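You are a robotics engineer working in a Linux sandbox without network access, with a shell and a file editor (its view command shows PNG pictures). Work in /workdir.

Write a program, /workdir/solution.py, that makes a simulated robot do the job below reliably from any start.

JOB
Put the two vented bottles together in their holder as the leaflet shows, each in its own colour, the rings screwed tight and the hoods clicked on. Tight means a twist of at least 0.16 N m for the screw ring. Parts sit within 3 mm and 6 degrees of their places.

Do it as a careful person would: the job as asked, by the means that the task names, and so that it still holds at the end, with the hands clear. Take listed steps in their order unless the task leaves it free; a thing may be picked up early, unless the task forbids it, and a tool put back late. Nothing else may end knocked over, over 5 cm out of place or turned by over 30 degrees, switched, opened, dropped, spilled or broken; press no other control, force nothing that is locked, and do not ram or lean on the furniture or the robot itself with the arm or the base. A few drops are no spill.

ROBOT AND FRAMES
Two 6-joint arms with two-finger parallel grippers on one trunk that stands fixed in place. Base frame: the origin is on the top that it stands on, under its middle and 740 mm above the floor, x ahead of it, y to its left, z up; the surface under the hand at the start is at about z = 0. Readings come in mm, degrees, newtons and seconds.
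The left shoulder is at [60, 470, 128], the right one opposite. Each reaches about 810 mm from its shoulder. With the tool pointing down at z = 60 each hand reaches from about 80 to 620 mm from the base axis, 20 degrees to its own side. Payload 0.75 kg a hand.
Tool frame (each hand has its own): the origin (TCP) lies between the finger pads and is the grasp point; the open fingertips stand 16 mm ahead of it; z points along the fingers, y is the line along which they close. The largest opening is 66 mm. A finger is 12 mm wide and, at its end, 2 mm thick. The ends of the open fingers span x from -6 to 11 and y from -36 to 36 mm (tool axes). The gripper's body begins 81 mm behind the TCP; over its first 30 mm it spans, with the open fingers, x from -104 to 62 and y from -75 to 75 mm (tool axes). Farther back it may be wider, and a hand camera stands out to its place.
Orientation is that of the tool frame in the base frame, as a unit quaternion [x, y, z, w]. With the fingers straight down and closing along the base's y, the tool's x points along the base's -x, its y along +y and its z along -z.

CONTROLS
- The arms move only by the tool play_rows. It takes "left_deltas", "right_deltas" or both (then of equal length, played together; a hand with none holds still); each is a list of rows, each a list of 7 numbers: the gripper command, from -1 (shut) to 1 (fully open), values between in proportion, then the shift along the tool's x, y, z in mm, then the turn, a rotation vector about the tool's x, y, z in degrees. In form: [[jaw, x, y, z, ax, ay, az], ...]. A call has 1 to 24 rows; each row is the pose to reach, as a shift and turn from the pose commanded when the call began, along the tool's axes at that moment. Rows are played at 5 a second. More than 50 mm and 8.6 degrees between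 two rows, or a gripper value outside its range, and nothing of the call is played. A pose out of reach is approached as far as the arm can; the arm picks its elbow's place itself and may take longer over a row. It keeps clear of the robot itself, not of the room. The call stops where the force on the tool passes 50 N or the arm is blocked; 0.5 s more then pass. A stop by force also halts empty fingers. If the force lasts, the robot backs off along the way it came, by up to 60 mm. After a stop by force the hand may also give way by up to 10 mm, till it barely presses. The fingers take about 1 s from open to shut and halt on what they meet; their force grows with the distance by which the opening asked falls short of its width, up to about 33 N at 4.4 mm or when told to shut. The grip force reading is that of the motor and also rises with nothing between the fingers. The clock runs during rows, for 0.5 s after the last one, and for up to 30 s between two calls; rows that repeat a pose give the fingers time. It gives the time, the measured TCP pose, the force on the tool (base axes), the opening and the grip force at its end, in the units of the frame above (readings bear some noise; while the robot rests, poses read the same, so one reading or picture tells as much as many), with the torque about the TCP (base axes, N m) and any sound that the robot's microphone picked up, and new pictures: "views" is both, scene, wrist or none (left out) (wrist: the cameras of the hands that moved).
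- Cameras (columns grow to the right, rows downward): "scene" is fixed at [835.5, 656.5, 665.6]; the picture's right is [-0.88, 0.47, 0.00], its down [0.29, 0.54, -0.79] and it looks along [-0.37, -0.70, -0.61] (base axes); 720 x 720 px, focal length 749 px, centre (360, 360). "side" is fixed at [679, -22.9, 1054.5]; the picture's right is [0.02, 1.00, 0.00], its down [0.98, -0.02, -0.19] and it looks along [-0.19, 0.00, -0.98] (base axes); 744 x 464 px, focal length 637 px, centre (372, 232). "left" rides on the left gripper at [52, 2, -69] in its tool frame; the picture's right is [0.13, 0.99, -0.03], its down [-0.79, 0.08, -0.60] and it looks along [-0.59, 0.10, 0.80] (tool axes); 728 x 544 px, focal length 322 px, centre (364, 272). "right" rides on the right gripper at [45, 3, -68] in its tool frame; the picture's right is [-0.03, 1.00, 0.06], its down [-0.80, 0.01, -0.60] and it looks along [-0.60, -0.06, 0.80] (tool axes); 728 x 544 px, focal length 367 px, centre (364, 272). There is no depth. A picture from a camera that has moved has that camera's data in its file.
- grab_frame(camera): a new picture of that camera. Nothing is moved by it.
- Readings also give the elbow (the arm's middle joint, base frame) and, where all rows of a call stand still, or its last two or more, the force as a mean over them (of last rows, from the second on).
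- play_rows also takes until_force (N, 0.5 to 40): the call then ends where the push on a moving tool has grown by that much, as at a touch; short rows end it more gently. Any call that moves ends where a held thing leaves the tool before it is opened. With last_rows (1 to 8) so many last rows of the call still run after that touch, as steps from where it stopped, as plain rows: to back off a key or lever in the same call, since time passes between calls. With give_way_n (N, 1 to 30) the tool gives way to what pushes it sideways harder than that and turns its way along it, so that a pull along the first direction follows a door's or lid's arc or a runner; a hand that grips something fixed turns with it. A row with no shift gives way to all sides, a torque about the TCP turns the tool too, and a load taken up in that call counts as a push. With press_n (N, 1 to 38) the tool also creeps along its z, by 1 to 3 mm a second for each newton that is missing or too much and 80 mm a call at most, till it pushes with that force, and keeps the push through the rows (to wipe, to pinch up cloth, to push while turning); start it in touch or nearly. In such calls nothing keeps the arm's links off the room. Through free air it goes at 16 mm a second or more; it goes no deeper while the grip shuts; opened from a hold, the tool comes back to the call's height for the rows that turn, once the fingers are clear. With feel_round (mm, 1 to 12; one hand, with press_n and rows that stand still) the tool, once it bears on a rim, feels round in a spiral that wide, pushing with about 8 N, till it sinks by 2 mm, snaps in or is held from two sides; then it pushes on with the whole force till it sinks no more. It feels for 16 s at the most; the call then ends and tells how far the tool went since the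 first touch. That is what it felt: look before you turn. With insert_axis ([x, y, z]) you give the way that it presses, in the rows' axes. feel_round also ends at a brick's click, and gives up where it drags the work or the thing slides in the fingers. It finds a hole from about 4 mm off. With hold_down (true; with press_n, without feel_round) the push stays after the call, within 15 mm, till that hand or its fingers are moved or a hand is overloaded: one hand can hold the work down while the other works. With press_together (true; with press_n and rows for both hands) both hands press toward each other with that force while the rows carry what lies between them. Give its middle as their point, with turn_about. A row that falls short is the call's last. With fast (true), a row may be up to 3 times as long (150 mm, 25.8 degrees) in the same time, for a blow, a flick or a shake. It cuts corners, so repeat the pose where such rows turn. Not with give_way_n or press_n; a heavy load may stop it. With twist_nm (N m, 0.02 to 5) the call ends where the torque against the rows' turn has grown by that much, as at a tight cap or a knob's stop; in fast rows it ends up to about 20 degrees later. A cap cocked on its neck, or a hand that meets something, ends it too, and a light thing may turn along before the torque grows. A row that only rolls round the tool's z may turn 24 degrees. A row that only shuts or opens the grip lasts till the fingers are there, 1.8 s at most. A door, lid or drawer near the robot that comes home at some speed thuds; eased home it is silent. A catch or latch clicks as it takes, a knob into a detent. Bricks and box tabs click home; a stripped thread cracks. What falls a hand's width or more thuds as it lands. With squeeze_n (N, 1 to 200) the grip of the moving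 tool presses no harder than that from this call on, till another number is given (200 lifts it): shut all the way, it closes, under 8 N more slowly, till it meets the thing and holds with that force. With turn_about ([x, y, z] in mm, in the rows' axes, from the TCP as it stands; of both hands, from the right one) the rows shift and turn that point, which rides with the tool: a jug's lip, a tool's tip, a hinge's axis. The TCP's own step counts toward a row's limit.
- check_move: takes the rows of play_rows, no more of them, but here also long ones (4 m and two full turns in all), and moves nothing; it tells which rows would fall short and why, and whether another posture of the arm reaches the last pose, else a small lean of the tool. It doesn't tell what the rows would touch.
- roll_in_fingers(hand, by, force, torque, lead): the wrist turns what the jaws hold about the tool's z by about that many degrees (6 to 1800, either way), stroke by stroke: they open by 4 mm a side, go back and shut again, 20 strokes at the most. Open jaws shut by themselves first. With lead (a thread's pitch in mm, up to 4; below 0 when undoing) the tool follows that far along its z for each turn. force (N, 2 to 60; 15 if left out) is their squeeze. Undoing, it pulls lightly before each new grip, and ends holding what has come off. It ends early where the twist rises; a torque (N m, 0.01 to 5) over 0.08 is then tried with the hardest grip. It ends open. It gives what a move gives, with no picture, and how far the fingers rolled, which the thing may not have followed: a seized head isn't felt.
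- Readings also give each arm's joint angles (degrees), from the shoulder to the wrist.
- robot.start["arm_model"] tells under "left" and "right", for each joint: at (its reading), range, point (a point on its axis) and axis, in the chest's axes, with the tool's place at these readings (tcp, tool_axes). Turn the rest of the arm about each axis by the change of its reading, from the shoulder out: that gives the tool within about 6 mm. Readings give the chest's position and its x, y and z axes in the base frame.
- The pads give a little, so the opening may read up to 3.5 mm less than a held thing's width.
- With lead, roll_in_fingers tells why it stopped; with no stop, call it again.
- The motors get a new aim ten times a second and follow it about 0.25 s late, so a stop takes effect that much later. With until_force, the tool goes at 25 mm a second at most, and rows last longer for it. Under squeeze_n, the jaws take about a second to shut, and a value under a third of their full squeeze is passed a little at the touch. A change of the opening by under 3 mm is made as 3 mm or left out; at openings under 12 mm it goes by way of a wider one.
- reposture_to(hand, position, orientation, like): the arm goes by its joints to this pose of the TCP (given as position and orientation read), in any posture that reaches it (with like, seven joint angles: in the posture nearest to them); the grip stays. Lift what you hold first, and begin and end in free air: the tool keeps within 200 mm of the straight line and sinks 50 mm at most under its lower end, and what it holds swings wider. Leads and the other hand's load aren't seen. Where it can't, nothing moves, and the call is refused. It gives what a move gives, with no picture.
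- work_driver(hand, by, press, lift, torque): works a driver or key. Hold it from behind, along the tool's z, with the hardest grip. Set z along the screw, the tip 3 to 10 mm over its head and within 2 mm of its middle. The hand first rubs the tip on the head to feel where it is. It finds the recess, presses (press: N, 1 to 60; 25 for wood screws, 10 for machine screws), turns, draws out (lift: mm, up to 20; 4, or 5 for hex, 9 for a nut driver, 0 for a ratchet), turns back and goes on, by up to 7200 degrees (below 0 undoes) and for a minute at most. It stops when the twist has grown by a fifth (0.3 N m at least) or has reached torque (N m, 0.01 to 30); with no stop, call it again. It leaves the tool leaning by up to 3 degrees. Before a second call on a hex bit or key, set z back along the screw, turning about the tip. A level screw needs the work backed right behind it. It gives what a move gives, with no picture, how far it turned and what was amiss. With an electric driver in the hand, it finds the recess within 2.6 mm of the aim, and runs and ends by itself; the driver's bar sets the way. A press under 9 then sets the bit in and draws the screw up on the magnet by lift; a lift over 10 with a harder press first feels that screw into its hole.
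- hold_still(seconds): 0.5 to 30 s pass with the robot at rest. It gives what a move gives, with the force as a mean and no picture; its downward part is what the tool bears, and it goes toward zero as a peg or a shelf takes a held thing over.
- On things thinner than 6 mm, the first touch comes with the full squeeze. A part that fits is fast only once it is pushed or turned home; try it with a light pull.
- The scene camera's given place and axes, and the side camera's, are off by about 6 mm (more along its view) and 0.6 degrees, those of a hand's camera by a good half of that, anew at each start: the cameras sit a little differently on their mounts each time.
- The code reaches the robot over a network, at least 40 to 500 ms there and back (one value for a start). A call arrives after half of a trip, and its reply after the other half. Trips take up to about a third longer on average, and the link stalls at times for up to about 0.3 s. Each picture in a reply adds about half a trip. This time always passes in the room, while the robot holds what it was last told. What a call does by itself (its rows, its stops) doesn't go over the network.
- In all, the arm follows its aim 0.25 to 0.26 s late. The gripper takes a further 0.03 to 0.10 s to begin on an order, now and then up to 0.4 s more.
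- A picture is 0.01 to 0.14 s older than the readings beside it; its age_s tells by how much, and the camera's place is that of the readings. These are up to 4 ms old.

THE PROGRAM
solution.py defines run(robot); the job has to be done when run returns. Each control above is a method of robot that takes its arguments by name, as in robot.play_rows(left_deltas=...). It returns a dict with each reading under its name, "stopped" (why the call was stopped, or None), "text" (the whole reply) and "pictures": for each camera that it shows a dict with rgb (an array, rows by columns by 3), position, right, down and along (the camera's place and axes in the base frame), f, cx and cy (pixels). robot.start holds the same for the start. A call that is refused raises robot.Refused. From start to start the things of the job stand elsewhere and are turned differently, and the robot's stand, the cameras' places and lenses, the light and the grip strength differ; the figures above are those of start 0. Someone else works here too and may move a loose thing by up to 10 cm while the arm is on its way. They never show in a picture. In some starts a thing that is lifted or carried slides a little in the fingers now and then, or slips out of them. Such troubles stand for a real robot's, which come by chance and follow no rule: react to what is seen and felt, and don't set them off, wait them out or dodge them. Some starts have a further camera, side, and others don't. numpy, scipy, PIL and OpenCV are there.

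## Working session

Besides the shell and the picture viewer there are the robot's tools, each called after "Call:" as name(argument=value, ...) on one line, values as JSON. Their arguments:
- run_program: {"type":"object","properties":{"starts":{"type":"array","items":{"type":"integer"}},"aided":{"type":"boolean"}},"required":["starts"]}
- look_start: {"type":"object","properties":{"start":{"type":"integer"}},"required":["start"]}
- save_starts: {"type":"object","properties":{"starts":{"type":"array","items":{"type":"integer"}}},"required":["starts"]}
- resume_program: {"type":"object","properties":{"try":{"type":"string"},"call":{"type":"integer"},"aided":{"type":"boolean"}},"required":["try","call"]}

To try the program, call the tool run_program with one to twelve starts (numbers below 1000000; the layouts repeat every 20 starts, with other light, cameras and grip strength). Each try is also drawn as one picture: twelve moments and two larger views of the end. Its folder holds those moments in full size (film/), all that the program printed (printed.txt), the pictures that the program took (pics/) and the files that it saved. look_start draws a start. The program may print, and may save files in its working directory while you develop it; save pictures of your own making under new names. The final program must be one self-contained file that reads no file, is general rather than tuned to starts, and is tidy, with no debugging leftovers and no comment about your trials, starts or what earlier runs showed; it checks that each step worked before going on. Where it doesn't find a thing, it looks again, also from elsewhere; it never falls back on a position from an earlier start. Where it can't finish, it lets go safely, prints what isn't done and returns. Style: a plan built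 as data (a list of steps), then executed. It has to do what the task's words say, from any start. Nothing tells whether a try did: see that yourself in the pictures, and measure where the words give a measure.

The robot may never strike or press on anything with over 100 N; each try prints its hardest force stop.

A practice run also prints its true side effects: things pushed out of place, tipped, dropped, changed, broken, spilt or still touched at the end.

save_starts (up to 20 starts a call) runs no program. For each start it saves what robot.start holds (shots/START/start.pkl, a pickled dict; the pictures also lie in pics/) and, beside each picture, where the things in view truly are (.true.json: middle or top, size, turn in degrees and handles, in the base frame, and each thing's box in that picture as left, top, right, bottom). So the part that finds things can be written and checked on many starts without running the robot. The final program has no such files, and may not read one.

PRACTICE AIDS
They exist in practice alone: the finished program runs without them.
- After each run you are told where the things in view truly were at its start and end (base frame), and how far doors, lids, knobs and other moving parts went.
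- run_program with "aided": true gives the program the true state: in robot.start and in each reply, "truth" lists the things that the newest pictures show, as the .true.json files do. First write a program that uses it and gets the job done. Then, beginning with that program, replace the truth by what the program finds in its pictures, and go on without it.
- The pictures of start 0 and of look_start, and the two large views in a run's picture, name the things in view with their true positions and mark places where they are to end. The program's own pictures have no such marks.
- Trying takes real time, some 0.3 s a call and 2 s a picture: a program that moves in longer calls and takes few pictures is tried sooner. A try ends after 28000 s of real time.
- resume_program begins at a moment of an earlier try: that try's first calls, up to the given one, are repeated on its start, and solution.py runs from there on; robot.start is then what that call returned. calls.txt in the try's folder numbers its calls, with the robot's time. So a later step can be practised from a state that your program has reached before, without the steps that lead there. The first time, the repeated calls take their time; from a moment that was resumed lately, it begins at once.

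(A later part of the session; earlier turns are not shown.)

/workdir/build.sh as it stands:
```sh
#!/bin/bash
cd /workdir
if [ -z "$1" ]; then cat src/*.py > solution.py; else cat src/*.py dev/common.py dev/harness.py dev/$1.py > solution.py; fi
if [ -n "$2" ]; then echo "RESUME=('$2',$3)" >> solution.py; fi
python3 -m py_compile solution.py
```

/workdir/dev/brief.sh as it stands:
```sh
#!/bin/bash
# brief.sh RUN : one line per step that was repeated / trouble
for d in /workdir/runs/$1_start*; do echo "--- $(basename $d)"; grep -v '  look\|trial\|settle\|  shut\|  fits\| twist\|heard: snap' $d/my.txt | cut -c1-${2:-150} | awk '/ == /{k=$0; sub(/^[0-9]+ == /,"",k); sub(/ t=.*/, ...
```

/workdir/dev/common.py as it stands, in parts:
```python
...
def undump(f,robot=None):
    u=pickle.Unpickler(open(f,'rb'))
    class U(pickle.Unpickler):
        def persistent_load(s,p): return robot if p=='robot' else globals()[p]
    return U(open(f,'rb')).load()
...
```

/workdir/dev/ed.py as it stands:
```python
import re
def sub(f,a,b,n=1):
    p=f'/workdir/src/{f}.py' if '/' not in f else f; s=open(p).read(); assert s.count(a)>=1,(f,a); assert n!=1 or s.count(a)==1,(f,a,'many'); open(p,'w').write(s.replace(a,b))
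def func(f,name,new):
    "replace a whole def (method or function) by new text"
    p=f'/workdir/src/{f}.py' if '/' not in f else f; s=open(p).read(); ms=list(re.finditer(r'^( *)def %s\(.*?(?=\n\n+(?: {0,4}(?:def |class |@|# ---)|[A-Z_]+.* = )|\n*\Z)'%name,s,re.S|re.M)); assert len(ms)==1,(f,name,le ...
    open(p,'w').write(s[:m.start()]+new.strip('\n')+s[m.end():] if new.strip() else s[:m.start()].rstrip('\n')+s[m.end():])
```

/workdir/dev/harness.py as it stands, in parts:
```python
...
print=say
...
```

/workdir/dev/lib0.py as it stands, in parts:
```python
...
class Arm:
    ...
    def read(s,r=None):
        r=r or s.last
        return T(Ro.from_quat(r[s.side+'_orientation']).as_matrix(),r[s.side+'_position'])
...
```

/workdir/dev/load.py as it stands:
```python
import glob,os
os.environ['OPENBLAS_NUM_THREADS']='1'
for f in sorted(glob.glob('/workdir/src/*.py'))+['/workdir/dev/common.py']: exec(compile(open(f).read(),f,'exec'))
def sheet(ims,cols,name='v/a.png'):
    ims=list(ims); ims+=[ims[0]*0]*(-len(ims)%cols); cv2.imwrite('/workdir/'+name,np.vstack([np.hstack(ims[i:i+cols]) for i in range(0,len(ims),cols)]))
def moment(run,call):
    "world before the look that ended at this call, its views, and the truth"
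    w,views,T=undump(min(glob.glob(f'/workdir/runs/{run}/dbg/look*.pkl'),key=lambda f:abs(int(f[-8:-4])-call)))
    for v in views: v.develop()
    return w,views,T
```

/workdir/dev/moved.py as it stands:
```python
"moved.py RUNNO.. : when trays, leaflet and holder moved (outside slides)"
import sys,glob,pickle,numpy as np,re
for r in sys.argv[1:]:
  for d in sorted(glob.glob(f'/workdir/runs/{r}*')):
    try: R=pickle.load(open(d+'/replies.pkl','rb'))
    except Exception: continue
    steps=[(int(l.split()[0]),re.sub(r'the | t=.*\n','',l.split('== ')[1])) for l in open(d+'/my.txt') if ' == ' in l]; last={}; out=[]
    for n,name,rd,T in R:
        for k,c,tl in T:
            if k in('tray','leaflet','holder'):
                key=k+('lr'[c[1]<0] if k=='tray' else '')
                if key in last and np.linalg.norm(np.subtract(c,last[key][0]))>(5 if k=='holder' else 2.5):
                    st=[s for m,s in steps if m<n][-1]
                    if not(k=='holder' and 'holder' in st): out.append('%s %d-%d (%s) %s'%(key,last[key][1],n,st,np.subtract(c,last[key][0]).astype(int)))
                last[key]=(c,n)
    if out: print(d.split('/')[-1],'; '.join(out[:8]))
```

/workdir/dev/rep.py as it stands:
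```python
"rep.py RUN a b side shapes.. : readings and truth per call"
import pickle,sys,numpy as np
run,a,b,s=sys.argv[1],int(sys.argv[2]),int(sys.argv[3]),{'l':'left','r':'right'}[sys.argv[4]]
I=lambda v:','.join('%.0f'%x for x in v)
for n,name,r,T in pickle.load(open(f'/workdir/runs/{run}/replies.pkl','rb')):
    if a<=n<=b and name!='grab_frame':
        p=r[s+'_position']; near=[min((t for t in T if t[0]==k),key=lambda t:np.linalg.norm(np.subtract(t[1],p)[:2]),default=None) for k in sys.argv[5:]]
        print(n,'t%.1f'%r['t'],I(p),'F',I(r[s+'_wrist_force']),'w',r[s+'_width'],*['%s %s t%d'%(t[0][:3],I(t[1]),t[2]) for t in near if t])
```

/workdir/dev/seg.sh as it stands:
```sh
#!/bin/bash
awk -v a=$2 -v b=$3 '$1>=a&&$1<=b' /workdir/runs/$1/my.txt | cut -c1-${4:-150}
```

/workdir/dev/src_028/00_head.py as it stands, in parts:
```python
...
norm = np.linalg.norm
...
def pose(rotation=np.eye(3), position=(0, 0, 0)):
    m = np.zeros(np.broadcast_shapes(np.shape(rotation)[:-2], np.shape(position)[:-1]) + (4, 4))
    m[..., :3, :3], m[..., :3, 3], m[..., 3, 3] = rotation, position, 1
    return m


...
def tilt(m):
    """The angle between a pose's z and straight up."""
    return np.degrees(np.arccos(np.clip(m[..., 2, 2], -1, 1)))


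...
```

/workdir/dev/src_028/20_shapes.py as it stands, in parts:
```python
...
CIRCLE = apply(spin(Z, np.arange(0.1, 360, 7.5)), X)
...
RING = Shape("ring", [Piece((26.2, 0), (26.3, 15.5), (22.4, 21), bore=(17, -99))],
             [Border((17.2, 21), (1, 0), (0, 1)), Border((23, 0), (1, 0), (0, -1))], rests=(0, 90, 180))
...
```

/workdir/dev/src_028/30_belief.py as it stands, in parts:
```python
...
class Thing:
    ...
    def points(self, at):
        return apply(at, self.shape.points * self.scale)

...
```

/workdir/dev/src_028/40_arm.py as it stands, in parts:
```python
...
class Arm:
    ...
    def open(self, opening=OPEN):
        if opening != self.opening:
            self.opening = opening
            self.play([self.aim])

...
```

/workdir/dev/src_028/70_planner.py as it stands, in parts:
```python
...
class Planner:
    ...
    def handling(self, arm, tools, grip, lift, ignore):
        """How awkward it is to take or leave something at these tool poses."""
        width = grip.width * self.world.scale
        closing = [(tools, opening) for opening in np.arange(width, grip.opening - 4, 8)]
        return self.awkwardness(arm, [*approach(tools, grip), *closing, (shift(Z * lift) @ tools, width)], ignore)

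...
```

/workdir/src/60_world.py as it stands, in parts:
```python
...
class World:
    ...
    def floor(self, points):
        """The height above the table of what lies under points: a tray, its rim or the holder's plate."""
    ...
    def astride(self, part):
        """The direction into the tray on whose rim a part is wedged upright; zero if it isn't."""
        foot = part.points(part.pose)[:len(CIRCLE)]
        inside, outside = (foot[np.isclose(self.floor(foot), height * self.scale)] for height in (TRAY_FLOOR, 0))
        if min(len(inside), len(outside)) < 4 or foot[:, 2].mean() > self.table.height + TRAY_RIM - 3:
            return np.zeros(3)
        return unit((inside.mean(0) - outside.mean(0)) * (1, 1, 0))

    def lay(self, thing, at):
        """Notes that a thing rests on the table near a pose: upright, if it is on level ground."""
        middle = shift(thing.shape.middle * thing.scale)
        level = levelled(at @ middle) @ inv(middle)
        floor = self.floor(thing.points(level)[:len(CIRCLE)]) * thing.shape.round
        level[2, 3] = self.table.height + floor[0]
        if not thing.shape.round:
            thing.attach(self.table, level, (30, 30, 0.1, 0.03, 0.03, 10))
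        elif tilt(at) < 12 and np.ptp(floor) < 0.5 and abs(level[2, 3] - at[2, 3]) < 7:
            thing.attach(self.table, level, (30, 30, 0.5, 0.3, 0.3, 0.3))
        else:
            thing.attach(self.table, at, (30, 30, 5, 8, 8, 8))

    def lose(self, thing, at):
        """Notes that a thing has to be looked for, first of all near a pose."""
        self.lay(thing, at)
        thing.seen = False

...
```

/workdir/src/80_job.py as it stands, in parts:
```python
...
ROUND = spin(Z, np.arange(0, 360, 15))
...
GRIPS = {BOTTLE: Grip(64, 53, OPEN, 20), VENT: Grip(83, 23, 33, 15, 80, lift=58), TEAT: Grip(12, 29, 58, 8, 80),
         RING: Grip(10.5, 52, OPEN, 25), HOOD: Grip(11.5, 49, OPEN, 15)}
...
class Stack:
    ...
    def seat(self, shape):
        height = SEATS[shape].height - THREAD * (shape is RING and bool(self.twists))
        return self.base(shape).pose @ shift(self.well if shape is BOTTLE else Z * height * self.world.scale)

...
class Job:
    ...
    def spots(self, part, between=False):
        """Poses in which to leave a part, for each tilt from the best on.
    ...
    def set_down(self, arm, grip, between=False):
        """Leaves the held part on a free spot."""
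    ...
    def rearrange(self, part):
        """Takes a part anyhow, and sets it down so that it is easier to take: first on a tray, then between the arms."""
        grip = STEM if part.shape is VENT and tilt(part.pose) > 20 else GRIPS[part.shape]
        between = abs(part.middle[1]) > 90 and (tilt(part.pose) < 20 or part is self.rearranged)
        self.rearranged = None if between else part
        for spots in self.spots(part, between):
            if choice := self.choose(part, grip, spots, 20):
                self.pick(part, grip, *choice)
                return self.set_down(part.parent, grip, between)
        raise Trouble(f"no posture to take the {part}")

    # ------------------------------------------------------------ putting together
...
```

```bash
cd /workdir && dev/brief.sh 033 130 | cut -c1-200 | head -60; grep -n "==\|Trouble" runs/033_start105/my.txt | cut -c1-140 | sed -n 1,24p
```

```text
--- 033_start100
595 Both bottles are put together in the holder.
595 END t=902 wall=1496 cpu=144 mem=416
--- 033_start101
238 Trouble: the latex teat has moved
240 == fit the left teat t=464 wall=825
289 == fit the right ring t=550 wall=930
419 == fit the left ring t=759 wall=1224
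455   MISFIT orange ring -1.6,-0.9,4.2 t1.4 1.3/0.87
666 Both bottles are put together in the holder.
666 END t=1112 wall=1756 cpu=167 mem=404
--- 033_start102
598 Both bottles are put together in the holder.
598 END t=990 wall=1691 cpu=186 mem=416
--- 033_start103
280 == fit the right ring t=580 wall=1025
407 == fit the left ring t=804 wall=1345
627 Both bottles are put together in the holder.
627 END t=1162 wall=1852 cpu=186 mem=412
--- 033_start104
69 == bring the holder within reach t=219 wall=479
601 Both bottles are put together in the holder.
601 END t=1076 wall=1658 cpu=154 mem=413
--- 033_start105
69 == bring the holder within reach t=212 wall=603
85 == bring the holder within reach t=245 wall=636
151 Trouble: the orange bottle has moved
152 == fit the left bottle t=371 wall=782
352   MISFIT teal ring -2.1,-1.0,4.0 t1.5 1.2/0.85
448 Trouble: no posture to take the orange ring
450 == fit the left ring t=826 wall=1431
450 Trouble: no posture to take the orange ring
451 == fit the left ring t=830 wall=1436
451 Trouble: no posture to take the orange ring
451 == fit the left ring t=830 wall=1440
451 Trouble: no posture to take the orange ring
451 == fit the left ring t=830 wall=1443
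451 Trouble: no posture to take the orange ring
451 == fit the left ring t=830 wall=1446
451 Trouble: no posture to take the orange ring
451 == fit the left ring t=830 wall=1449
451 Trouble: no posture to take the orange ring
451 == fit the left ring t=830 wall=1452
451 Trouble: no posture to take the orange ring
454 Not done: fit the left ring; screw the left ring tight; fit the right hood; click the right hood on; fit the left hood; click 
454 END t=860 wall=1477 cpu=212 mem=414
--- 033_start106
611 Both bottles are put together in the holder.
611 END t=969 wall=1725 cpu=194 mem=415
--- 033_start107
178 Trouble: the holder has moved
180 == fit the left vent t=364 wall=753
294 == fit the right ring t=551 wall=989
641 Both bottles are put together in the holder.
641 END t=1036 wall=1677 cpu=185 mem=412
--- 033_start108
613 Both bottles are put together in the holder.
613 END t=1028 wall=1778 cpu=207 mem=415
--- 033_start109
639 Both bottles are put together in the holder.
1:0 == find the parts and read the leaflet t=0 wall=0
39:52 == bring the holder within reach t=138 wall=535
50:69 == bring the holder within reach t=212 wall=603
61:85 == bring the holder within reach t=245 wall=636
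72:102 == fit the right bottle t=279 wall=673
87:133 == bring the holder within reach t=325 wall=735
97:149 == fit the left bottle t=360 wall=772
100:151 Trouble: the orange bottle has moved
101:152 == fit the left bottle t=371 wall=782
116:185 == fit the right vent t=413 wall=838
131:215 == fit the left vent t=462 wall=893
146:246 == fit the right teat t=514 wall=964
161:284 == fit the left teat t=577 wall=1041
176:322 == fit the right ring t=631 wall=1122
195:364 == screw the right ring tight t=692 wall=1231
221:448 == fit the left ring t=818 wall=1423
222:448 Trouble: no posture to take the orange ring
223:450 == fit the left ring t=826 wall=1431
224:450 Trouble: no posture to take the orange ring
225:451 == fit the left ring t=830 wall=1436
226:451 Trouble: no posture to take the orange ring
227:451 == fit the left ring t=830 wall=1440
228:451 Trouble: no posture to take the orange ring
229:451 == fit the left ring t=830 wall=1443
```

```bash
cd /workdir/dev && cat > q1.py <<'E'
from load import *
job=undump('/workdir/runs/033_start105/dbg/job0448.pkl'); w=job.world; st=job.stacks['left']; part=st.parts[RING]; g=GRIPS[RING]
for t in w.things: print(t,t.seen,t.middle,'t%.0f'%tilt(t.pose))
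print('astride',w.astride(part),[a.offsets for a in w.arms],w.scale,w.table.height)
tools=g.tools(part.scale)[:,None]; grasps=part.pose@ROUND@tools; ig=[*w.arms,part,*st.seated]; leans=np.arange(-180,181,10)
for a in w.arms:
    c=job.planner.handling(a,grasps,g,20,ig).min(1); print(a.side,'take',{int(l):round(x) for l,x in zip(leans,c) if np.isfinite(x)})
    c=job.planner.handling(a,st.seat(RING)@ROUND@tools,g,57,ig).min(1); print(a.side,'put',{int(l):round(x) for l,x in zip(leans,c) if np.isfinite(x)})
    for b in (True,False):
        s=job.spots(part,b)[0]; c=job.planner.handling(a,s@tools,g,20,ig).min(1); print(a.side,'spot',b,s[0][:3,3],s[-1][:3,3],{int(l):round(x) for l,x in zip(leans,c) if np.isfinite(x)})
        c=job.planner.handling(a,s@tools,g,20,[*w.arms,part]).min(1); print('    unignored',{int(l):round(x) for l,x in zip(leans,c) if np.isfinite(x)})
E
python3 q1.py; cd ..; dev/seg.sh 033_start105 52 149 150 | grep -v "look\|settle\|trial"
```

```text
tray True [529.1 249.1  24.5] t0
tray True [ 507.6 -360.0   25.2] t0
holder True [427.7 -11.5  16.7] t0
leaflet True [269.6 -13.1 133.0] t0
teal bottle True [430.6 -65.9  55.7] t1
blue vent True [431.1 -65.6  75.2] t0
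latex teat True [432.0 -63.6 124.3] t1
teal ring True [431.1 -66.6 104.8] t3
teal hood True [582.9 279.3  23.1] t0
orange bottle True [424.3  44.4  55.1] t0
blue vent True [424.4  43.6  74.5] t1
latex teat True [424.3  42.5 123.8] t1
orange ring True [ 551.3 -307.7   12.9] t1
orange hood True [ 538.5 -421.0   22.3] t0
astride [0.0 0.0 0.0] [array([-1.0,  0.5, -0.6,  3.4, -1.2,  1.3]), array([-0.3, -0.3, -0.2,  1.2, -1.2,  1.4])] 0.9486177027563416 1.4361262526431857
left take {}
left put {-90: 52, -80: 40, -70: 35, -60: 31, -50: 28, -40: 24, -30: 19, -20: 16, -10: 17, 10: 23, 20: 21, 30: 23, 40: 25, 50: 28, 60: 31, 70: 36}
left spot True [532.7   0.0   1.4] [532.7   0.0   1.4] {-50: 57, -40: 50, -30: 49, 20: 542, 30: 59, 40: 125}
    unignored {-50: 71, -40: 113, 30: 350, 40: 176}
left spot False [539.3 172.6   4.7] [ 528.9 -285.7    5.5] {-50: 55, -40: 50, -30: 44, -20: 36, -10: 30, 0: 31, 10: 35, 20: 43, 30: 51, 40: 58}
    unignored {-50: 56, -40: 51, -30: 44, -20: 36, -10: 30, 0: 31, 10: 35, 20: 43, 30: 51, 40: 58}
right take {0: 65}
right put {-40: 47, -30: 31, 30: 47, 40: 71, 50: 91}
right spot True [532.7   0.0   1.4] [532.7   0.0   1.4] {}
    unignored {}
right spot False [539.3 172.6   4.7] [ 528.9 -285.7    5.5] {-50: 55, -40: 48, -30: 43, -20: 35, -10: 27, 0: 21, 10: 31, 20: 40, 30: 49, 40: 56}
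    unignored {-50: 55, -40: 48, -30: 43, -20: 35, -10: 27, 0: 21, 10: 31, 20: 40, 30: 49, 40: 56}
52 == bring the holder within reach t=138 wall=535
61   shut r 3.6 lean 10 [ 37 -38  56   5  66 -39]
69 == bring the holder within reach t=212 wall=603
77   shut r 3.6 lean 20 [ 40 -39  59  16  59 -58]
85 == bring the holder within reach t=245 wall=636
94   shut r 3.6 lean 20 [ 41 -39  60  16  59 -57]
102 == fit the right bottle t=279 wall=673
109   shut r 49.2 lean 10 [  1 -73 103   5  53 -34]
127   fits teal bottle -0.0,0.4,0.5 t1.9 1.6/0.92
133   fits teal bottle -0.5,0.1,-0.4 t0.2 2.0/0.94
133 == bring the holder within reach t=325 wall=735
141   shut l 4.0 lean 20 [-41 -35  50 -21  64  56]
149 == fit the left bottle t=360 wall=772
```

```bash
cd /workdir/dev && cat > q2.py <<'E'
from load import *
import collections
D=collections.defaultdict(list)
for d in sorted(sum((glob.glob(f'/workdir/runs/{k}_start*') for k in sys.argv[1:]),[])):
    for m in re.finditer(r'^(\d+) == fit the (\w+) (\w+)',open(d+'/my.txt').read(),re.M):
        job=undump(d+'/dbg/job%04d.pkl'%int(m[1])); w=job.world; p=job.stacks[m[2]].parts[globals()[m[3].upper()]]
        if p.parent is w.table and tilt(p.pose)<8:
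            f=w.floor(p.points(p.pose)[:len(CIRCLE)]); tr=min(w.trays,key=lambda t:norm(t.middle-p.middle))
            if np.ptp(f)<.5 and p.pose[2,3]<20: D[m[3]].append(p.pose[2,3]-f[0]-(tr.pose[2,3] if f[0] else w.table.height))
for k,v in D.items(): print(k,len(v),np.percentile(v,[0,5,15,50,85,95,100]))
E
python3 q2.py 031 033
```

```text
bottle 40 [-1.6 -1.5 -0.5  0.0  0.4  0.8  1.2]
vent 25 [-2.3 -2.1 -1.5 -0.8 -0.2  0.2  0.3]
teat 40 [-1.4 -1.2 -0.8 -0.1  0.5  0.7  1.4]
ring 45 [-2.4 -2.4 -2.4 -1.2 -0.5 -0.0  0.2]
hood 32 [-2.2 -1.6 -1.5 -0.6 -0.0  0.3  0.4]
```

```bash
cd /workdir && python3 - <<'E'
import sys; sys.path.insert(0,'dev')
from ed import *
sub('60_world','(30, 30, 0.5, 0.3, 0.3, 0.3)','(30, 30, 0.25, 0.3, 0.3, 0.3)')
sub('80_job','''                return self.set_down(part.parent, grip, between)
        raise''','''                return self.set_down(part.parent, grip, between)
        self.world.lose(part, part.pose)
        raise''')
E
python3 dev/cling.py 033 | grep -v "^033.*\(bottle\|ring grip\)" | cut -c1-120; python3 dev/moved.py 033 | cut -c1-200 | head -20; ./build.sh e9
```

```text
33_start100 321 ringT grip 31 moved [-2. -3.  0.] then [-3. -2.  0.] tilt 2 0 0 lean 4
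33_start100 339 ringT grip 32 moved [-2. -2.  2.] then [-2. -2. -2.] tilt 1 0 0 lean 4
33_start101 288 ring grip 22 moved [15. -2.  5.] then [  2.  11. -12.] tilt 37 0 0 lean 29
33_start101 469 ring grip 23 moved [ 5. -1. -1.] then [-3.  4. -1.] tilt 3 0 0 lean 19
33_start101 632 hood grip 18 moved [-3.  0.  1.] then [ 2. -2. -1.] tilt 1 0 0 lean 10
33_start102 296 ring grip 22 moved [ 4. -0. -0.] then [-2.  3. -1.] tilt 2 0 0 lean 18
33_start102 421 ringT grip 32 moved [ 0.  9. -3.] then [ 0. -2. -1.] tilt 2 4 0 lean 2
33_start102 438 ringT grip 32 moved [-1.  7. -2.] then [ 2. -4. -1.] tilt 3 4 0 lean 2
33_start102 458 ringT grip 32 moved [0. 4. 1.] then [ 3. -3. -1.] tilt 2 0 0 lean 3
33_start103 279 ring grip 22 moved [-1. -0. 16.] then [  0. -10. -13.] tilt 35 0 0 lean 35
33_start103 380 ringT grip 29 moved [ -0. -10.  -4.] then [1. 0. 0.] tilt 0 7 0 lean 3
33_start103 406 ring grip 23 moved [10. -3. 14.] then [  3.   0. -17.] tilt 34 0 0 lean 32
33_start103 509 ringT grip 30 moved [-1. 11. -1.] then [ 0. -1. -1.] tilt 0 6 0 lean 1
33_start104 335 ringT grip 33 moved [ 0. -3.  0.] then [-3.  0.  0.] tilt 2 0 0 lean 1
33_start104 430 ringT grip 32 moved [ 1. -6. -2.] then [-1.  3. -2.] tilt 2 2 0 lean 2
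33_start104 447 ringT grip 33 moved [-0. -3.  1.] then [ 0.  3. -1.] tilt 2 0 0 lean 1
33_start104 511 hood grip 18 moved [4. 1. 2.] then [ 0.  3. -4.] tilt 1 0 0 lean 30
33_start105 180 bottle grip 18 moved [4. 0. 1.] then [-2.  3. -1.] tilt 3 0 0 lean 9
33_start106 322 ringT grip 32 moved [ 0. -7. -1.] then [0. 0. 0.] tilt 1 4 0 lean 4
33_start106 335 ringT grip 32 moved [ 1.  8. -2.] then [-1.  0. -2.] tilt 0 5 0 lean 3
33_start106 432 ringT grip 32 moved [ 0. -7. -1.] then [2. 7. 1.] tilt 1 4 4 lean 2
33_start107 374 ringT grip 32 moved [-1. -7. -2.] then [ 0.  0. -1.] tilt 1 5 0 lean 1
33_start107 497 ringT grip 32 moved [-2. -3. -0.] then [-3.  1.  0.] tilt 2 0 0 lean 2
33_start108 330 ringT grip 33 moved [ 0. -9. -1.] then [-3. -1. -1.] tilt 1 4 0 lean 5
33_start108 447 ringT grip 32 moved [ 1.  8. -3.] then [1. 0. 0.] tilt 1 5 0 lean 3
33_start109 378 ringT grip 32 moved [-0. -6. -2.] then [2. 1. 0.] tilt 0 4 0 lean 1
Counter({'ringT': 57, 'ring': 24, 'bottle': 23, 'teat': 21, 'vent': 19, 'hood': 18})
```

Call:
run_program(starts=[105,110,112,113,114,115,116,117,118,119], aided=true)

```text
start 105: the program ran to its end; ended at 1218 s after 690 calls; force stops 0; side effects: none; picture: runs/034_start105/film.png
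truly, at the start (base frame, mm): twin bottle holder middle [530.0, -80.0, 13.0], turned -108.0 degrees; vented bottle middle [432.0, -452.0, 49.0], turned -117.0 degrees; vent tube middle [453.0, -375.0, 43.0], turned -16.0 degrees; latex teat middle [468.0, -276.0, 21.0], turned -21.0 degrees; vented bottle middle [514.0, 326.0, 49.0], turned 118.0 degrees; vent tube middle [436.0, 250.0, 15.0], turned -121.0 degrees; latex teat middle [477.0, 168.0, 21.0], turned 87.0 degrees; screw ring middle [558.0, 213.0, 12.0], turned -29.0 degrees; bottle hood middle [578.0, 279.0, 21.0], turned 109.0 degrees; screw ring middle [547.0, -308.0, 12.0], turned -91.0 degrees; bottle hood middle [534.0, -422.0, 21.0], turned 109.0 degrees; leaflet middle [264.0, -14.0, 131.0], turned 92.0 degrees; bottle parts tray middle [503.0, -361.0, 21.0], turned 85.0 degrees; bottle parts tray middle [524.0, 247.0, 21.0], turned 87.0 degrees
truly, at the end (base frame, mm): twin bottle holder middle [512.0, -64.0, 13.0], turned -102.0 degrees; vented bottle middle [500.0, -119.0, 54.0], turned 146.0 degrees; vent tube middle [501.0, -118.0, 73.0], turned -79.0 degrees; latex teat middle [501.0, -119.0, 123.0], turned -99.0 degrees; vented bottle middle [523.0, -9.0, 54.0], turned 2.0 degrees; vent tube middle [523.0, -8.0, 73.0], turned -110.0 degrees; latex teat middle [523.0, -8.0, 123.0], turned 4.0 degrees; screw ring middle [500.0, -119.0, 103.0], turned 129.0 degrees; bottle hood middle [500.0, -119.0, 128.0], turned 85.0 degrees; screw ring middle [523.0, -9.0, 103.0], turned -63.0 degrees; bottle hood middle [523.0, -9.0, 128.0], turned -169.0 degrees; bottle parts tray middle [504.0, -363.0, 21.0], turned 85.0 degrees; bottle parts tray middle [524.0, 247.0, 21.0], turned 87.0 degrees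; leaflet middle [264.0, -14.0, 131.0], turned 92.0 degrees

start 110: the program ran to its end; ended at 1134 s after 705 calls; force stops 0; side effects: none; picture: runs/034_start110/film.png
truly, at the start (base frame, mm): twin bottle holder middle [444.0, -7.0, 9.0], turned 93.0 degrees; vented bottle middle [385.0, 364.0, 46.0], turned -100.0 degrees; vent tube middle [490.0, -316.0, 39.0], turned 72.0 degrees; latex teat middle [473.0, -231.0, 17.0], turned -144.0 degrees; vented bottle middle [478.0, -381.0, 46.0], turned -124.0 degrees; vent tube middle [568.0, 325.0, 7.0], turned 179.0 degrees; latex teat middle [409.0, 194.0, 17.0], turned 93.0 degrees; screw ring middle [548.0, -225.0, 8.0], turned 140.0 degrees; bottle hood middle [465.0, 326.0, 17.0], turned -172.0 degrees; screw ring middle [486.0, 230.0, 8.0], turned 168.0 degrees; bottle hood middle [556.0, -317.0, 17.0], turned -152.0 degrees; leaflet middle [216.0, 17.0, 126.0], turned 100.0 degrees; bottle parts tray middle [449.0, 279.0, 18.0], turned 93.0 degrees; bottle parts tray middle [526.0, -292.0, 18.0], turned 103.0 degrees
truly, at the end (base frame, mm): twin bottle holder middle [438.0, -10.0, 9.0], turned 92.0 degrees; vented bottle middle [441.0, -66.0, 51.0], turned 32.0 degrees; vent tube middle [441.0, -66.0, 71.0], turned -71.0 degrees; latex teat middle [441.0, -66.0, 121.0], turned 54.0 degrees; vented bottle middle [436.0, 46.0, 51.0], turned 115.0 degrees; vent tube middle [436.0, 47.0, 71.0], turned -146.0 degrees; latex teat middle [436.0, 47.0, 121.0], turned -75.0 degrees; screw ring middle [441.0, -66.0, 101.0], turned -162.0 degrees; bottle hood middle [441.0, -66.0, 126.0], turned -58.0 degrees; screw ring middle [436.0, 46.0, 101.0], turned 28.0 degrees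; bottle hood middle [436.0, 46.0, 126.0], turned -131.0 degrees; bottle parts tray middle [449.0, 279.0, 18.0], turned 93.0 degrees; bottle parts tray middle [525.0, -292.0, 18.0], turned 102.0 degrees; leaflet middle [216.0, 17.0, 126.0], turned 100.0 degrees

start 112: the program ran to its end; ended at 1161 s after 666 calls; force stops 0; side effects: none; picture: runs/034_start112/film.png
truly, at the start (base frame, mm): twin bottle holder middle [491.0, -38.0, 12.0], turned -73.0 degrees; vented bottle middle [504.0, -393.0, 48.0], turned 70.0 degrees; vent tube middle [475.0, -307.0, 41.0], turned -159.0 degrees; latex teat middle [485.0, -234.0, 20.0], turned 86.0 degrees; vented bottle middle [382.0, 321.0, 48.0], turned -47.0 degrees; vent tube middle [602.0, 253.0, 10.0], turned -36.0 degrees; latex teat middle [403.0, 169.0, 20.0], turned 94.0 degrees; screw ring middle [570.0, -266.0, 11.0], turned -48.0 degrees; bottle hood middle [432.0, 280.0, 20.0], turned -141.0 degrees; screw ring middle [501.0, 168.0, 11.0], turned 174.0 degrees; bottle hood middle [581.0, -340.0, 20.0], turned -41.0 degrees; leaflet middle [230.0, 23.0, 130.0], turned 97.0 degrees; bottle parts tray middle [439.0, 252.0, 20.0], turned 94.0 degrees
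truly, at the end (base frame, mm): twin bottle holder middle [486.0, -40.0, 12.0], turned -74.0 degrees; vented bottle middle [501.0, -93.0, 52.0], turned -158.0 degrees; vent tube middle [501.0, -93.0, 72.0], turned -37.0 degrees; latex teat middle [501.0, -93.0, 121.0], turned -178.0 degrees; vented bottle middle [470.0, 12.0, 52.0], turned 33.0 degrees; vent tube middle [471.0, 12.0, 72.0], turned 55.0 degrees; latex teat middle [471.0, 12.0, 121.0], turned -179.0 degrees; screw ring middle [501.0, -93.0, 101.0], turned 147.0 degrees; bottle hood middle [501.0, -93.0, 125.0], turned -28.0 degrees; screw ring middle [470.0, 12.0, 101.0], turned 137.0 degrees; bottle hood middle [470.0, 12.0, 125.0], turned -23.0 degrees; bottle parts tray middle [441.0, 249.0, 20.0], turned 95.0 degrees; bottle parts tray middle [523.0, -324.0, 20.0], turned 98.0 degrees; leaflet middle [230.0, 23.0, 130.0], turned 97.0 degrees

start 113: the program ran to its end; ended at 1125 s after 617 calls; force stops 0; side effects: none; picture: runs/034_start113/film.png
truly, at the start (base frame, mm): twin bottle holder middle [453.0, -45.0, 10.0], turned 86.0 degrees; vented bottle middle [518.0, 271.0, 47.0], turned -48.0 degrees; vent tube middle [391.0, -328.0, 41.0], turned -20.0 degrees; latex teat middle [412.0, -242.0, 18.0], turned 86.0 degrees; vented bottle middle [386.0, -394.0, 47.0], turned -6.0 degrees; vent tube middle [575.0, 359.0, 14.0], turned 50.0 degrees; latex teat middle [502.0, 161.0, 18.0], turned 115.0 degrees; screw ring middle [496.0, -260.0, 8.0], turned 116.0 degrees; bottle hood middle [471.0, -387.0, 18.0], turned 77.0 degrees; screw ring middle [607.0, 154.0, 8.0], turned 43.0 degrees; bottle hood middle [599.0, 280.0, 18.0], turned -116.0 degrees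; leaflet middle [231.0, -44.0, 126.0], turned 85.0 degrees; bottle parts tray middle [451.0, -331.0, 18.0], turned 86.0 degrees
truly, at the end (base frame, mm): twin bottle holder middle [440.0, -40.0, 10.0], turned 88.0 degrees; vented bottle middle [437.0, -98.0, 52.0], turned 164.0 degrees; vent tube middle [436.0, -97.0, 73.0], turned -104.0 degrees; latex teat middle [436.0, -98.0, 125.0], turned -17.0 degrees; vented bottle middle [442.0, 19.0, 52.0], turned -140.0 degrees; vent tube middle [442.0, 19.0, 73.0], turned -149.0 degrees; latex teat middle [443.0, 19.0, 125.0], turned -36.0 degrees; screw ring middle [437.0, -98.0, 104.0], turned 14.0 degrees; bottle hood middle [437.0, -98.0, 130.0], turned -170.0 degrees; screw ring middle [442.0, 19.0, 104.0], turned -58.0 degrees; bottle hood middle [442.0, 19.0, 130.0], turned -145.0 degrees; bottle parts tray middle [450.0, -330.0, 18.0], turned 86.0 degrees; bottle parts tray middle [548.0, 233.0, 18.0], turned 91.0 degrees; leaflet middle [231.0, -44.0, 126.0], turned 85.0 degrees

start 114: the program ran to its end; ended at 1093 s after 640 calls; force stops 0; side effects: none; picture: runs/034_start114/film.png
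truly, at the start (base frame, mm): twin bottle holder middle [502.0, 1.0, 12.0], turned -100.0 degrees; vented bottle middle [430.0, -424.0, 50.0], turned 88.0 degrees; vent tube middle [459.0, -345.0, 43.0], turned 178.0 degrees; latex teat middle [465.0, -267.0, 20.0], turned -52.0 degrees; vented bottle middle [482.0, 308.0, 50.0], turned 45.0 degrees; vent tube middle [575.0, 370.0, 14.0], turned -92.0 degrees; latex teat middle [465.0, 182.0, 20.0], turned 86.0 degrees; screw ring middle [555.0, 211.0, 11.0], turned -154.0 degrees; bottle hood middle [546.0, -373.0, 20.0], turned 163.0 degrees; screw ring middle [535.0, -282.0, 11.0], turned 10.0 degrees; bottle hood middle [657.0, 309.0, 16.0], turned 67.0 degrees; leaflet middle [264.0, 6.0, 129.0], turned 81.0 degrees; bottle parts tray middle [506.0, -339.0, 21.0], turned 80.0 degrees
truly, at the end (base frame, mm): twin bottle holder middle [486.0, 12.0, 12.0], turned -97.0 degrees; vented bottle middle [479.0, -46.0, 55.0], turned 86.0 degrees; vent tube middle [479.0, -45.0, 76.0], turned 165.0 degrees; latex teat middle [479.0, -46.0, 128.0], turned -64.0 degrees; vented bottle middle [493.0, 71.0, 55.0], turned -17.0 degrees; vent tube middle [493.0, 71.0, 76.0], turned -41.0 degrees; latex teat middle [493.0, 71.0, 128.0], turned 32.0 degrees; screw ring middle [479.0, -46.0, 107.0], turned 111.0 degrees; bottle hood middle [479.0, -46.0, 133.0], turned -170.0 degrees; screw ring middle [493.0, 71.0, 107.0], turned 35.0 degrees; bottle hood middle [493.0, 71.0, 133.0], turned 31.0 degrees; bottle parts tray middle [506.0, -339.0, 21.0], turned 80.0 degrees; bottle parts tray middle [515.0, 265.0, 21.0], turned 87.0 degrees; leaflet middle [264.0, 6.0, 129.0], turned 81.0 degrees

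start 115: the program ran to its end; ended at 1163 s after 581 calls; force stops 0; side effects: none; picture: runs/034_start115/film.png
truly, at the start (base frame, mm): twin bottle holder middle [480.0, -60.0, 11.0], turned 107.0 degrees; vented bottle middle [393.0, 319.0, 46.0], turned -73.0 degrees; vent tube middle [432.0, -376.0, 40.0], turned 103.0 degrees; latex teat middle [433.0, -301.0, 18.0], turned -87.0 degrees; vented bottle middle [475.0, -460.0, 46.0], turned -46.0 degrees; vent tube middle [568.0, 276.0, 9.0], turned 162.0 degrees; latex teat middle [414.0, 173.0, 18.0], turned -23.0 degrees; screw ring middle [524.0, -334.0, 10.0], turned 18.0 degrees; bottle hood middle [552.0, -415.0, 18.0], turned 1.0 degrees; screw ring middle [495.0, 188.0, 10.0], turned -123.0 degrees; bottle hood middle [474.0, 312.0, 18.0], turned -93.0 degrees; leaflet middle [211.0, -63.0, 129.0], turned 99.0 degrees; bottle parts tray middle [446.0, 242.0, 19.0], turned 88.0 degrees; bottle parts tray middle [491.0, -370.0, 19.0], turned 102.0 degrees
truly, at the end (base frame, mm): twin bottle holder middle [477.0, -59.0, 11.0], turned 108.0 degrees; vented bottle middle [494.0, -110.0, 50.0], turned -100.0 degrees; vent tube middle [493.0, -110.0, 69.0], turned 80.0 degrees; latex teat middle [493.0, -110.0, 117.0], turned -122.0 degrees; vented bottle middle [460.0, -7.0, 50.0], turned 32.0 degrees; vent tube middle [461.0, -7.0, 69.0], turned -64.0 degrees; latex teat middle [461.0, -7.0, 117.0], turned -109.0 degrees; screw ring middle [494.0, -110.0, 98.0], turned 73.0 degrees; bottle hood middle [494.0, -110.0, 122.0], turned 35.0 degrees; screw ring middle [460.0, -7.0, 98.0], turned 104.0 degrees; bottle hood middle [460.0, -7.0, 122.0], turned -135.0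 degrees; bottle parts tray middle [445.0, 243.0, 19.0], turned 88.0 degrees; bottle parts tray middle [490.0, -370.0, 19.0], turned 102.0 degrees; leaflet middle [211.0, -63.0, 129.0], turned 99.0 degrees

start 116: the program ran to its end; ended at 1169 s after 674 calls; force stops 0; side effects: none; picture: runs/034_start116/film.png
truly, at the start (base frame, mm): twin bottle holder middle [443.0, -13.0, 10.0], turned 95.0 degrees; vented bottle middle [369.0, 354.0, 46.0], turned 124.0 degrees; vent tube middle [427.0, -299.0, 40.0], turned -54.0 degrees; latex teat middle [437.0, -217.0, 18.0], turned 95.0 degrees; vented bottle middle [459.0, -387.0, 46.0], turned 97.0 degrees; vent tube middle [395.0, 245.0, 40.0], turned 62.0 degrees; latex teat middle [401.0, 187.0, 18.0], turned 95.0 degrees; screw ring middle [462.0, 219.0, 9.0], turned 20.0 degrees; bottle hood middle [526.0, -360.0, 18.0], turned -153.0 degrees; screw ring middle [521.0, -215.0, 9.0], turned -157.0 degrees; bottle hood middle [485.0, 327.0, 18.0], turned 71.0 degrees; leaflet middle [214.0, 10.0, 127.0], turned 104.0 degrees; bottle parts tray middle [437.0, 273.0, 18.0], turned 95.0 degrees; bottle parts tray middle [488.0, -295.0, 18.0], turned 95.0 degrees
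truly, at the end (base frame, mm): twin bottle holder middle [431.0, -22.0, 10.0], turned 93.0 degrees; vented bottle middle [433.0, -78.0, 51.0], turned 80.0 degrees; vent tube middle [433.0, -79.0, 71.0], turned -102.0 degrees; latex teat middle [433.0, -78.0, 121.0], turned 41.0 degrees; vented bottle middle [428.0, 34.0, 51.0], turned 16.0 degrees; vent tube middle [428.0, 34.0, 71.0], turned -43.0 degrees; latex teat middle [428.0, 34.0, 121.0], turned -59.0 degrees; screw ring middle [433.0, -78.0, 101.0], turned 159.0 degrees; bottle hood middle [433.0, -78.0, 126.0], turned -117.0 degrees; screw ring middle [428.0, 34.0, 101.0], turned 90.0 degrees; bottle hood middle [428.0, 34.0, 126.0], turned 21.0 degrees; bottle parts tray middle [437.0, 273.0, 18.0], turned 95.0 degrees; bottle parts tray middle [488.0, -295.0, 18.0], turned 95.0 degrees; leaflet middle [214.0, 10.0, 127.0], turned 104.0 degrees

start 117: the program ran to its end; ended at 1196 s after 592 calls; force stops 0; side effects: none; picture: runs/034_start117/film.png
truly, at the start (base frame, mm): twin bottle holder middle [429.0, 56.0, 8.0], turned 96.0 degrees; vented bottle middle [372.0, 423.0, 43.0], turned 116.0 degrees; vent tube middle [492.0, -205.0, 37.0], turned -147.0 degrees; latex teat middle [466.0, -151.0, 16.0], turned -1.0 degrees; vented bottle middle [452.0, -302.0, 43.0], turned 172.0 degrees; vent tube middle [395.0, 314.0, 37.0], turned 4.0 degrees; latex teat middle [395.0, 262.0, 16.0], turned 101.0 degrees; screw ring middle [487.0, 277.0, 7.0], turned -105.0 degrees; bottle hood middle [531.0, -282.0, 16.0], turned 100.0 degrees; screw ring middle [553.0, -203.0, 7.0], turned -12.0 degrees; bottle hood middle [495.0, 365.0, 16.0], turned 97.0 degrees; leaflet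 middle [211.0, 88.0, 126.0], turned 90.0 degrees; bottle parts tray middle [515.0, -224.0, 16.0], turned 90.0 degrees; bottle parts tray middle [439.0, 335.0, 16.0], turned 98.0 degrees
truly, at the end (base frame, mm): twin bottle holder middle [423.0, 52.0, 8.0], turned 95.0 degrees; vented bottle middle [428.0, -3.0, 48.0], turned -79.0 degrees; vent tube middle [428.0, -3.0, 67.0], turned 11.0 degrees; latex teat middle [428.0, -3.0, 116.0], turned 146.0 degrees; vented bottle middle [418.0, 106.0, 48.0], turned 43.0 degrees; vent tube middle [418.0, 106.0, 67.0], turned 159.0 degrees; latex teat middle [419.0, 105.0, 116.0], turned -106.0 degrees; screw ring middle [428.0, -3.0, 97.0], turned 62.0 degrees; bottle hood middle [428.0, -3.0, 121.0], turned 104.0 degrees; screw ring middle [418.0, 106.0, 97.0], turned -115.0 degrees; bottle hood middle [418.0, 106.0, 121.0], turned 6.0 degrees; bottle parts tray middle [439.0, 335.0, 16.0], turned 98.0 degrees; bottle parts tray middle [515.0, -224.0, 16.0], turned 90.0 degrees; leaflet middle [211.0, 88.0, 126.0], turned 90.0 degrees

start 118: the program ran to its end; ended at 1055 s after 647 calls; force stops 0; side effects: none; picture: runs/034_start118/film.png
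truly, at the start (base frame, mm): twin bottle holder middle [424.0, 52.0, 15.0], turned 93.0 degrees; vented bottle middle [436.0, -382.0, 53.0], turned 71.0 degrees; vent tube middle [449.0, -273.0, 46.0], turned 100.0 degrees; latex teat middle [433.0, -179.0, 23.0], turned -146.0 degrees; vented bottle middle [357.0, 415.0, 53.0], turned 76.0 degrees; vent tube middle [544.0, 393.0, 18.0], turned 116.0 degrees; latex teat middle [385.0, 234.0, 23.0], turned 93.0 degrees; screw ring middle [485.0, 277.0, 13.0], turned -1.0 degrees; bottle hood middle [434.0, 432.0, 23.0], turned -1.0 degrees; screw ring middle [512.0, -218.0, 13.0], turned -160.0 degrees; bottle hood middle [532.0, -318.0, 23.0], turned -102.0 degrees; leaflet middle [194.0, 55.0, 131.0], turned 98.0 degrees; bottle parts tray middle [426.0, 324.0, 23.0], turned 93.0 degrees; bottle parts tray middle [481.0, -284.0, 23.0], turned 90.0 degrees
truly, at the end (base frame, mm): twin bottle holder middle [422.0, 51.0, 15.0], turned 93.0 degrees; vented bottle middle [426.0, -10.0, 58.0], turned -25.0 degrees; vent tube middle [426.0, -10.0, 79.0], turned -3.0 degrees; latex teat middle [427.0, -10.0, 132.0], turned 92.0 degrees; vented bottle middle [418.0, 110.0, 58.0], turned -59.0 degrees; vent tube middle [418.0, 110.0, 79.0], turned -86.0 degrees; latex teat middle [418.0, 110.0, 132.0], turned -24.0 degrees; screw ring middle [426.0, -10.0, 111.0], turned 169.0 degrees; bottle hood middle [426.0, -10.0, 138.0], turned 57.0 degrees; screw ring middle [418.0, 110.0, 111.0], turned 6.0 degrees; bottle hood middle [418.0, 110.0, 138.0], turned -77.0 degrees; bottle parts tray middle [426.0, 325.0, 23.0], turned 93.0 degrees; bottle parts tray middle [481.0, -285.0, 23.0], turned 90.0 degrees; leaflet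 middle [194.0, 55.0, 131.0], turned 98.0 degrees

start 119: the program ran to its end; ended at 973 s after 634 calls; force stops 0; side effects: none; picture: runs/034_start119/film.png
truly, at the start (base frame, mm): twin bottle holder middle [437.0, -59.0, 9.0], turned 91.0 degrees; vented bottle middle [375.0, 298.0, 47.0], turned -152.0 degrees; vent tube middle [407.0, -383.0, 40.0], turned -115.0 degrees; latex teat middle [412.0, -290.0, 17.0], turned -3.0 degrees; vented bottle middle [414.0, -472.0, 47.0], turned -52.0 degrees; vent tube middle [549.0, 290.0, 12.0], turned 63.0 degrees; latex teat middle [386.0, 134.0, 17.0], turned 91.0 degrees; screw ring middle [506.0, -284.0, 7.0], turned 90.0 degrees; bottle hood middle [528.0, -388.0, 17.0], turned 114.0 degrees; screw ring middle [446.0, 208.0, 7.0], turned 96.0 degrees; bottle hood middle [487.0, 268.0, 17.0], turned -109.0 degrees; leaflet middle [192.0, -106.0, 125.0], turned 88.0 degrees; bottle parts tray middle [429.0, 221.0, 18.0], turned 91.0 degrees; bottle parts tray middle [468.0, -369.0, 18.0], turned 97.0 degrees
truly, at the end (base frame, mm): twin bottle holder middle [432.0, -59.0, 9.0], turned 92.0 degrees; vented bottle middle [433.0, -118.0, 52.0], turned -151.0 degrees; vent tube middle [433.0, -119.0, 72.0], turned -127.0 degrees; latex teat middle [433.0, -119.0, 125.0], turned -25.0 degrees; vented bottle middle [430.0, -1.0, 52.0], turned -101.0 degrees; vent tube middle [430.0, -1.0, 72.0], turned -57.0 degrees; latex teat middle [430.0, -1.0, 125.0], turned 42.0 degrees; screw ring middle [433.0, -118.0, 104.0], turned -66.0 degrees; bottle hood middle [433.0, -118.0, 130.0], turned 146.0 degrees; screw ring middle [430.0, -1.0, 104.0], turned -14.0 degrees; bottle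 hood middle [430.0, -1.0, 130.0], turned 179.0 degrees; bottle parts tray middle [468.0, -369.0, 18.0], turned 97.0 degrees; bottle parts tray middle [429.0, 221.0, 18.0], turned 91.0 degrees; leaflet middle [192.0, -106.0, 125.0], turned 88.0 degrees
```

```bash
cd /workdir; grep -h "Trouble\|MISFIT\|Not done" runs/034*/my.txt | cut -c1-110; python3 dev/cling.py 034 | grep ringT | awk '$(NF-2)>0 || /Counter/' | cut -c1-120; python3 dev/rep.py 033_start106 430 441 l ring bottle; dev/seg.sh 033_start106 430 441 150; cd dev; python3 q2.py 034
```

```text
238 Trouble: the fingers missed the latex teat
308 Trouble: the teal ring has moved
336   MISFIT teal ring -2.2,-1.2,4.5 t1.2 1.2/0.89
543   MISFIT teal hood -4.7,7.3,1.1 t8.6 1.1/0.73
543 Trouble: the teal hood does not sit in its place
543   MISFIT teal hood 4.2,7.7,-0.3 t34.0 1.1/0.73
568   MISFIT teal hood 0.7,-1.7,8.2 t0.3 0.4/0.54
576   MISFIT teal hood 0.2,-1.3,7.6 t1.4 0.4/0.61
576 Trouble: the teal hood does not go in
507   MISFIT teal hood -3.9,2.3,-1.8 t4.1 1.1/0.67
516   MISFIT teal hood -7.5,4.9,1.1 t7.5 1.2/0.62
516 Trouble: the teal hood does not sit in its place
516   MISFIT teal hood -1.7,4.1,2.4 t27.7 1.2/0.62
543   MISFIT teal hood 0.9,-0.6,8.1 t0.2 0.7/0.45
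56 Trouble: the holder has moved
58 Trouble: the holder has moved
580   MISFIT orange hood 7.7,1.7,0.8 t10.8 0.7/0.78
580 Trouble: the orange hood does not sit in its place
580   MISFIT orange hood 7.1,-8.3,-0.7 t44.8 0.7/0.78
609   MISFIT orange hood -4.1,-1.1,8.3 t2.1 0.7/0.55
526   MISFIT teal hood -3.4,-7.6,3.3 t14.8 1.7/0.50
526 Trouble: the teal hood does not sit in its place
526   MISFIT teal hood -3.4,-6.0,3.6 t19.4 1.7/0.50
Counter({'ringT': 60, 'bottle': 24, 'hood': 24, 'teat': 22, 'ring': 21, 'vent': 19})
430 t726.9 374,47,111 F -1,2,12 w 49.4 rin 371,44,101 t1 bot 370,45,48 t1
431 t727.9 375,47,111 F 3,-3,0 w 49.4 rin 371,44,102 t1 bot 371,44,48 t1
432 t728.9 375,46,111 F 3,-4,-0 w 66.1 rin 373,51,103 t4 bot 371,48,50 t4
433 t730.3 375,47,110 F 4,-6,8 w 66.1 rin 373,51,103 t4 bot 371,48,49 t4
434 t731.5 375,47,110 F -5,6,6 w 66.1 rin 372,52,103 t5 bot 371,48,49 t5
435 t732.8 375,46,102 F 0,-0,3 w 66.1 rin 369,45,102 t0 bot 369,45,48 t0
436 t733.8 374,48,102 F 3,-4,-0 w 66.1 rin 369,45,102 t0 bot 369,45,48 t0
437 t734.8 374,48,102 F 1,-3,-2 w 66.1 rin 369,45,102 t0 bot 369,45,48 t0
439 t736.5 374,48,111 F 4,-7,-1 w 66.1 rin 369,45,102 t0 bot 369,45,48 t0
440 t737.5 374,48,111 F 1,-2,-0 w 66.1 rin 369,45,102 t0 bot 369,45,48 t0
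441 t738.5 374,49,111 F -2,4,-1 w 66.1 rin 369,45,102 t0 bot 369,45,48 t0
437   settle 4 0.9,-0.5,6.6 -> -0.8,0.3,-2.6,0.3,0.5
438   look l rin 1.0/0.77 [-0.6,-6.6,2.4 t1/0] bot 1.0/0.94 [-0.9,-7.1,2.7 t1/0] hol 0.6/1.00 [-2.1,-6.1,4.7 t0/0]
bottle 20 [-1.1 -0.4 -0.1  0.0  0.4  0.5  0.5]
vent 12 [-1.6 -1.3 -0.9 -0.6 -0.5 -0.2 -0.0]
teat 21 [-1.2 -1.2 -0.4 -0.1  0.3  0.4  0.7]
ring 21 [-2.0 -1.5 -1.2 -1.0 -0.5 -0.4 -0.0]
hood 20 [-1.6 -1.2 -0.9 -0.5 -0.1  0.0  0.0]
```

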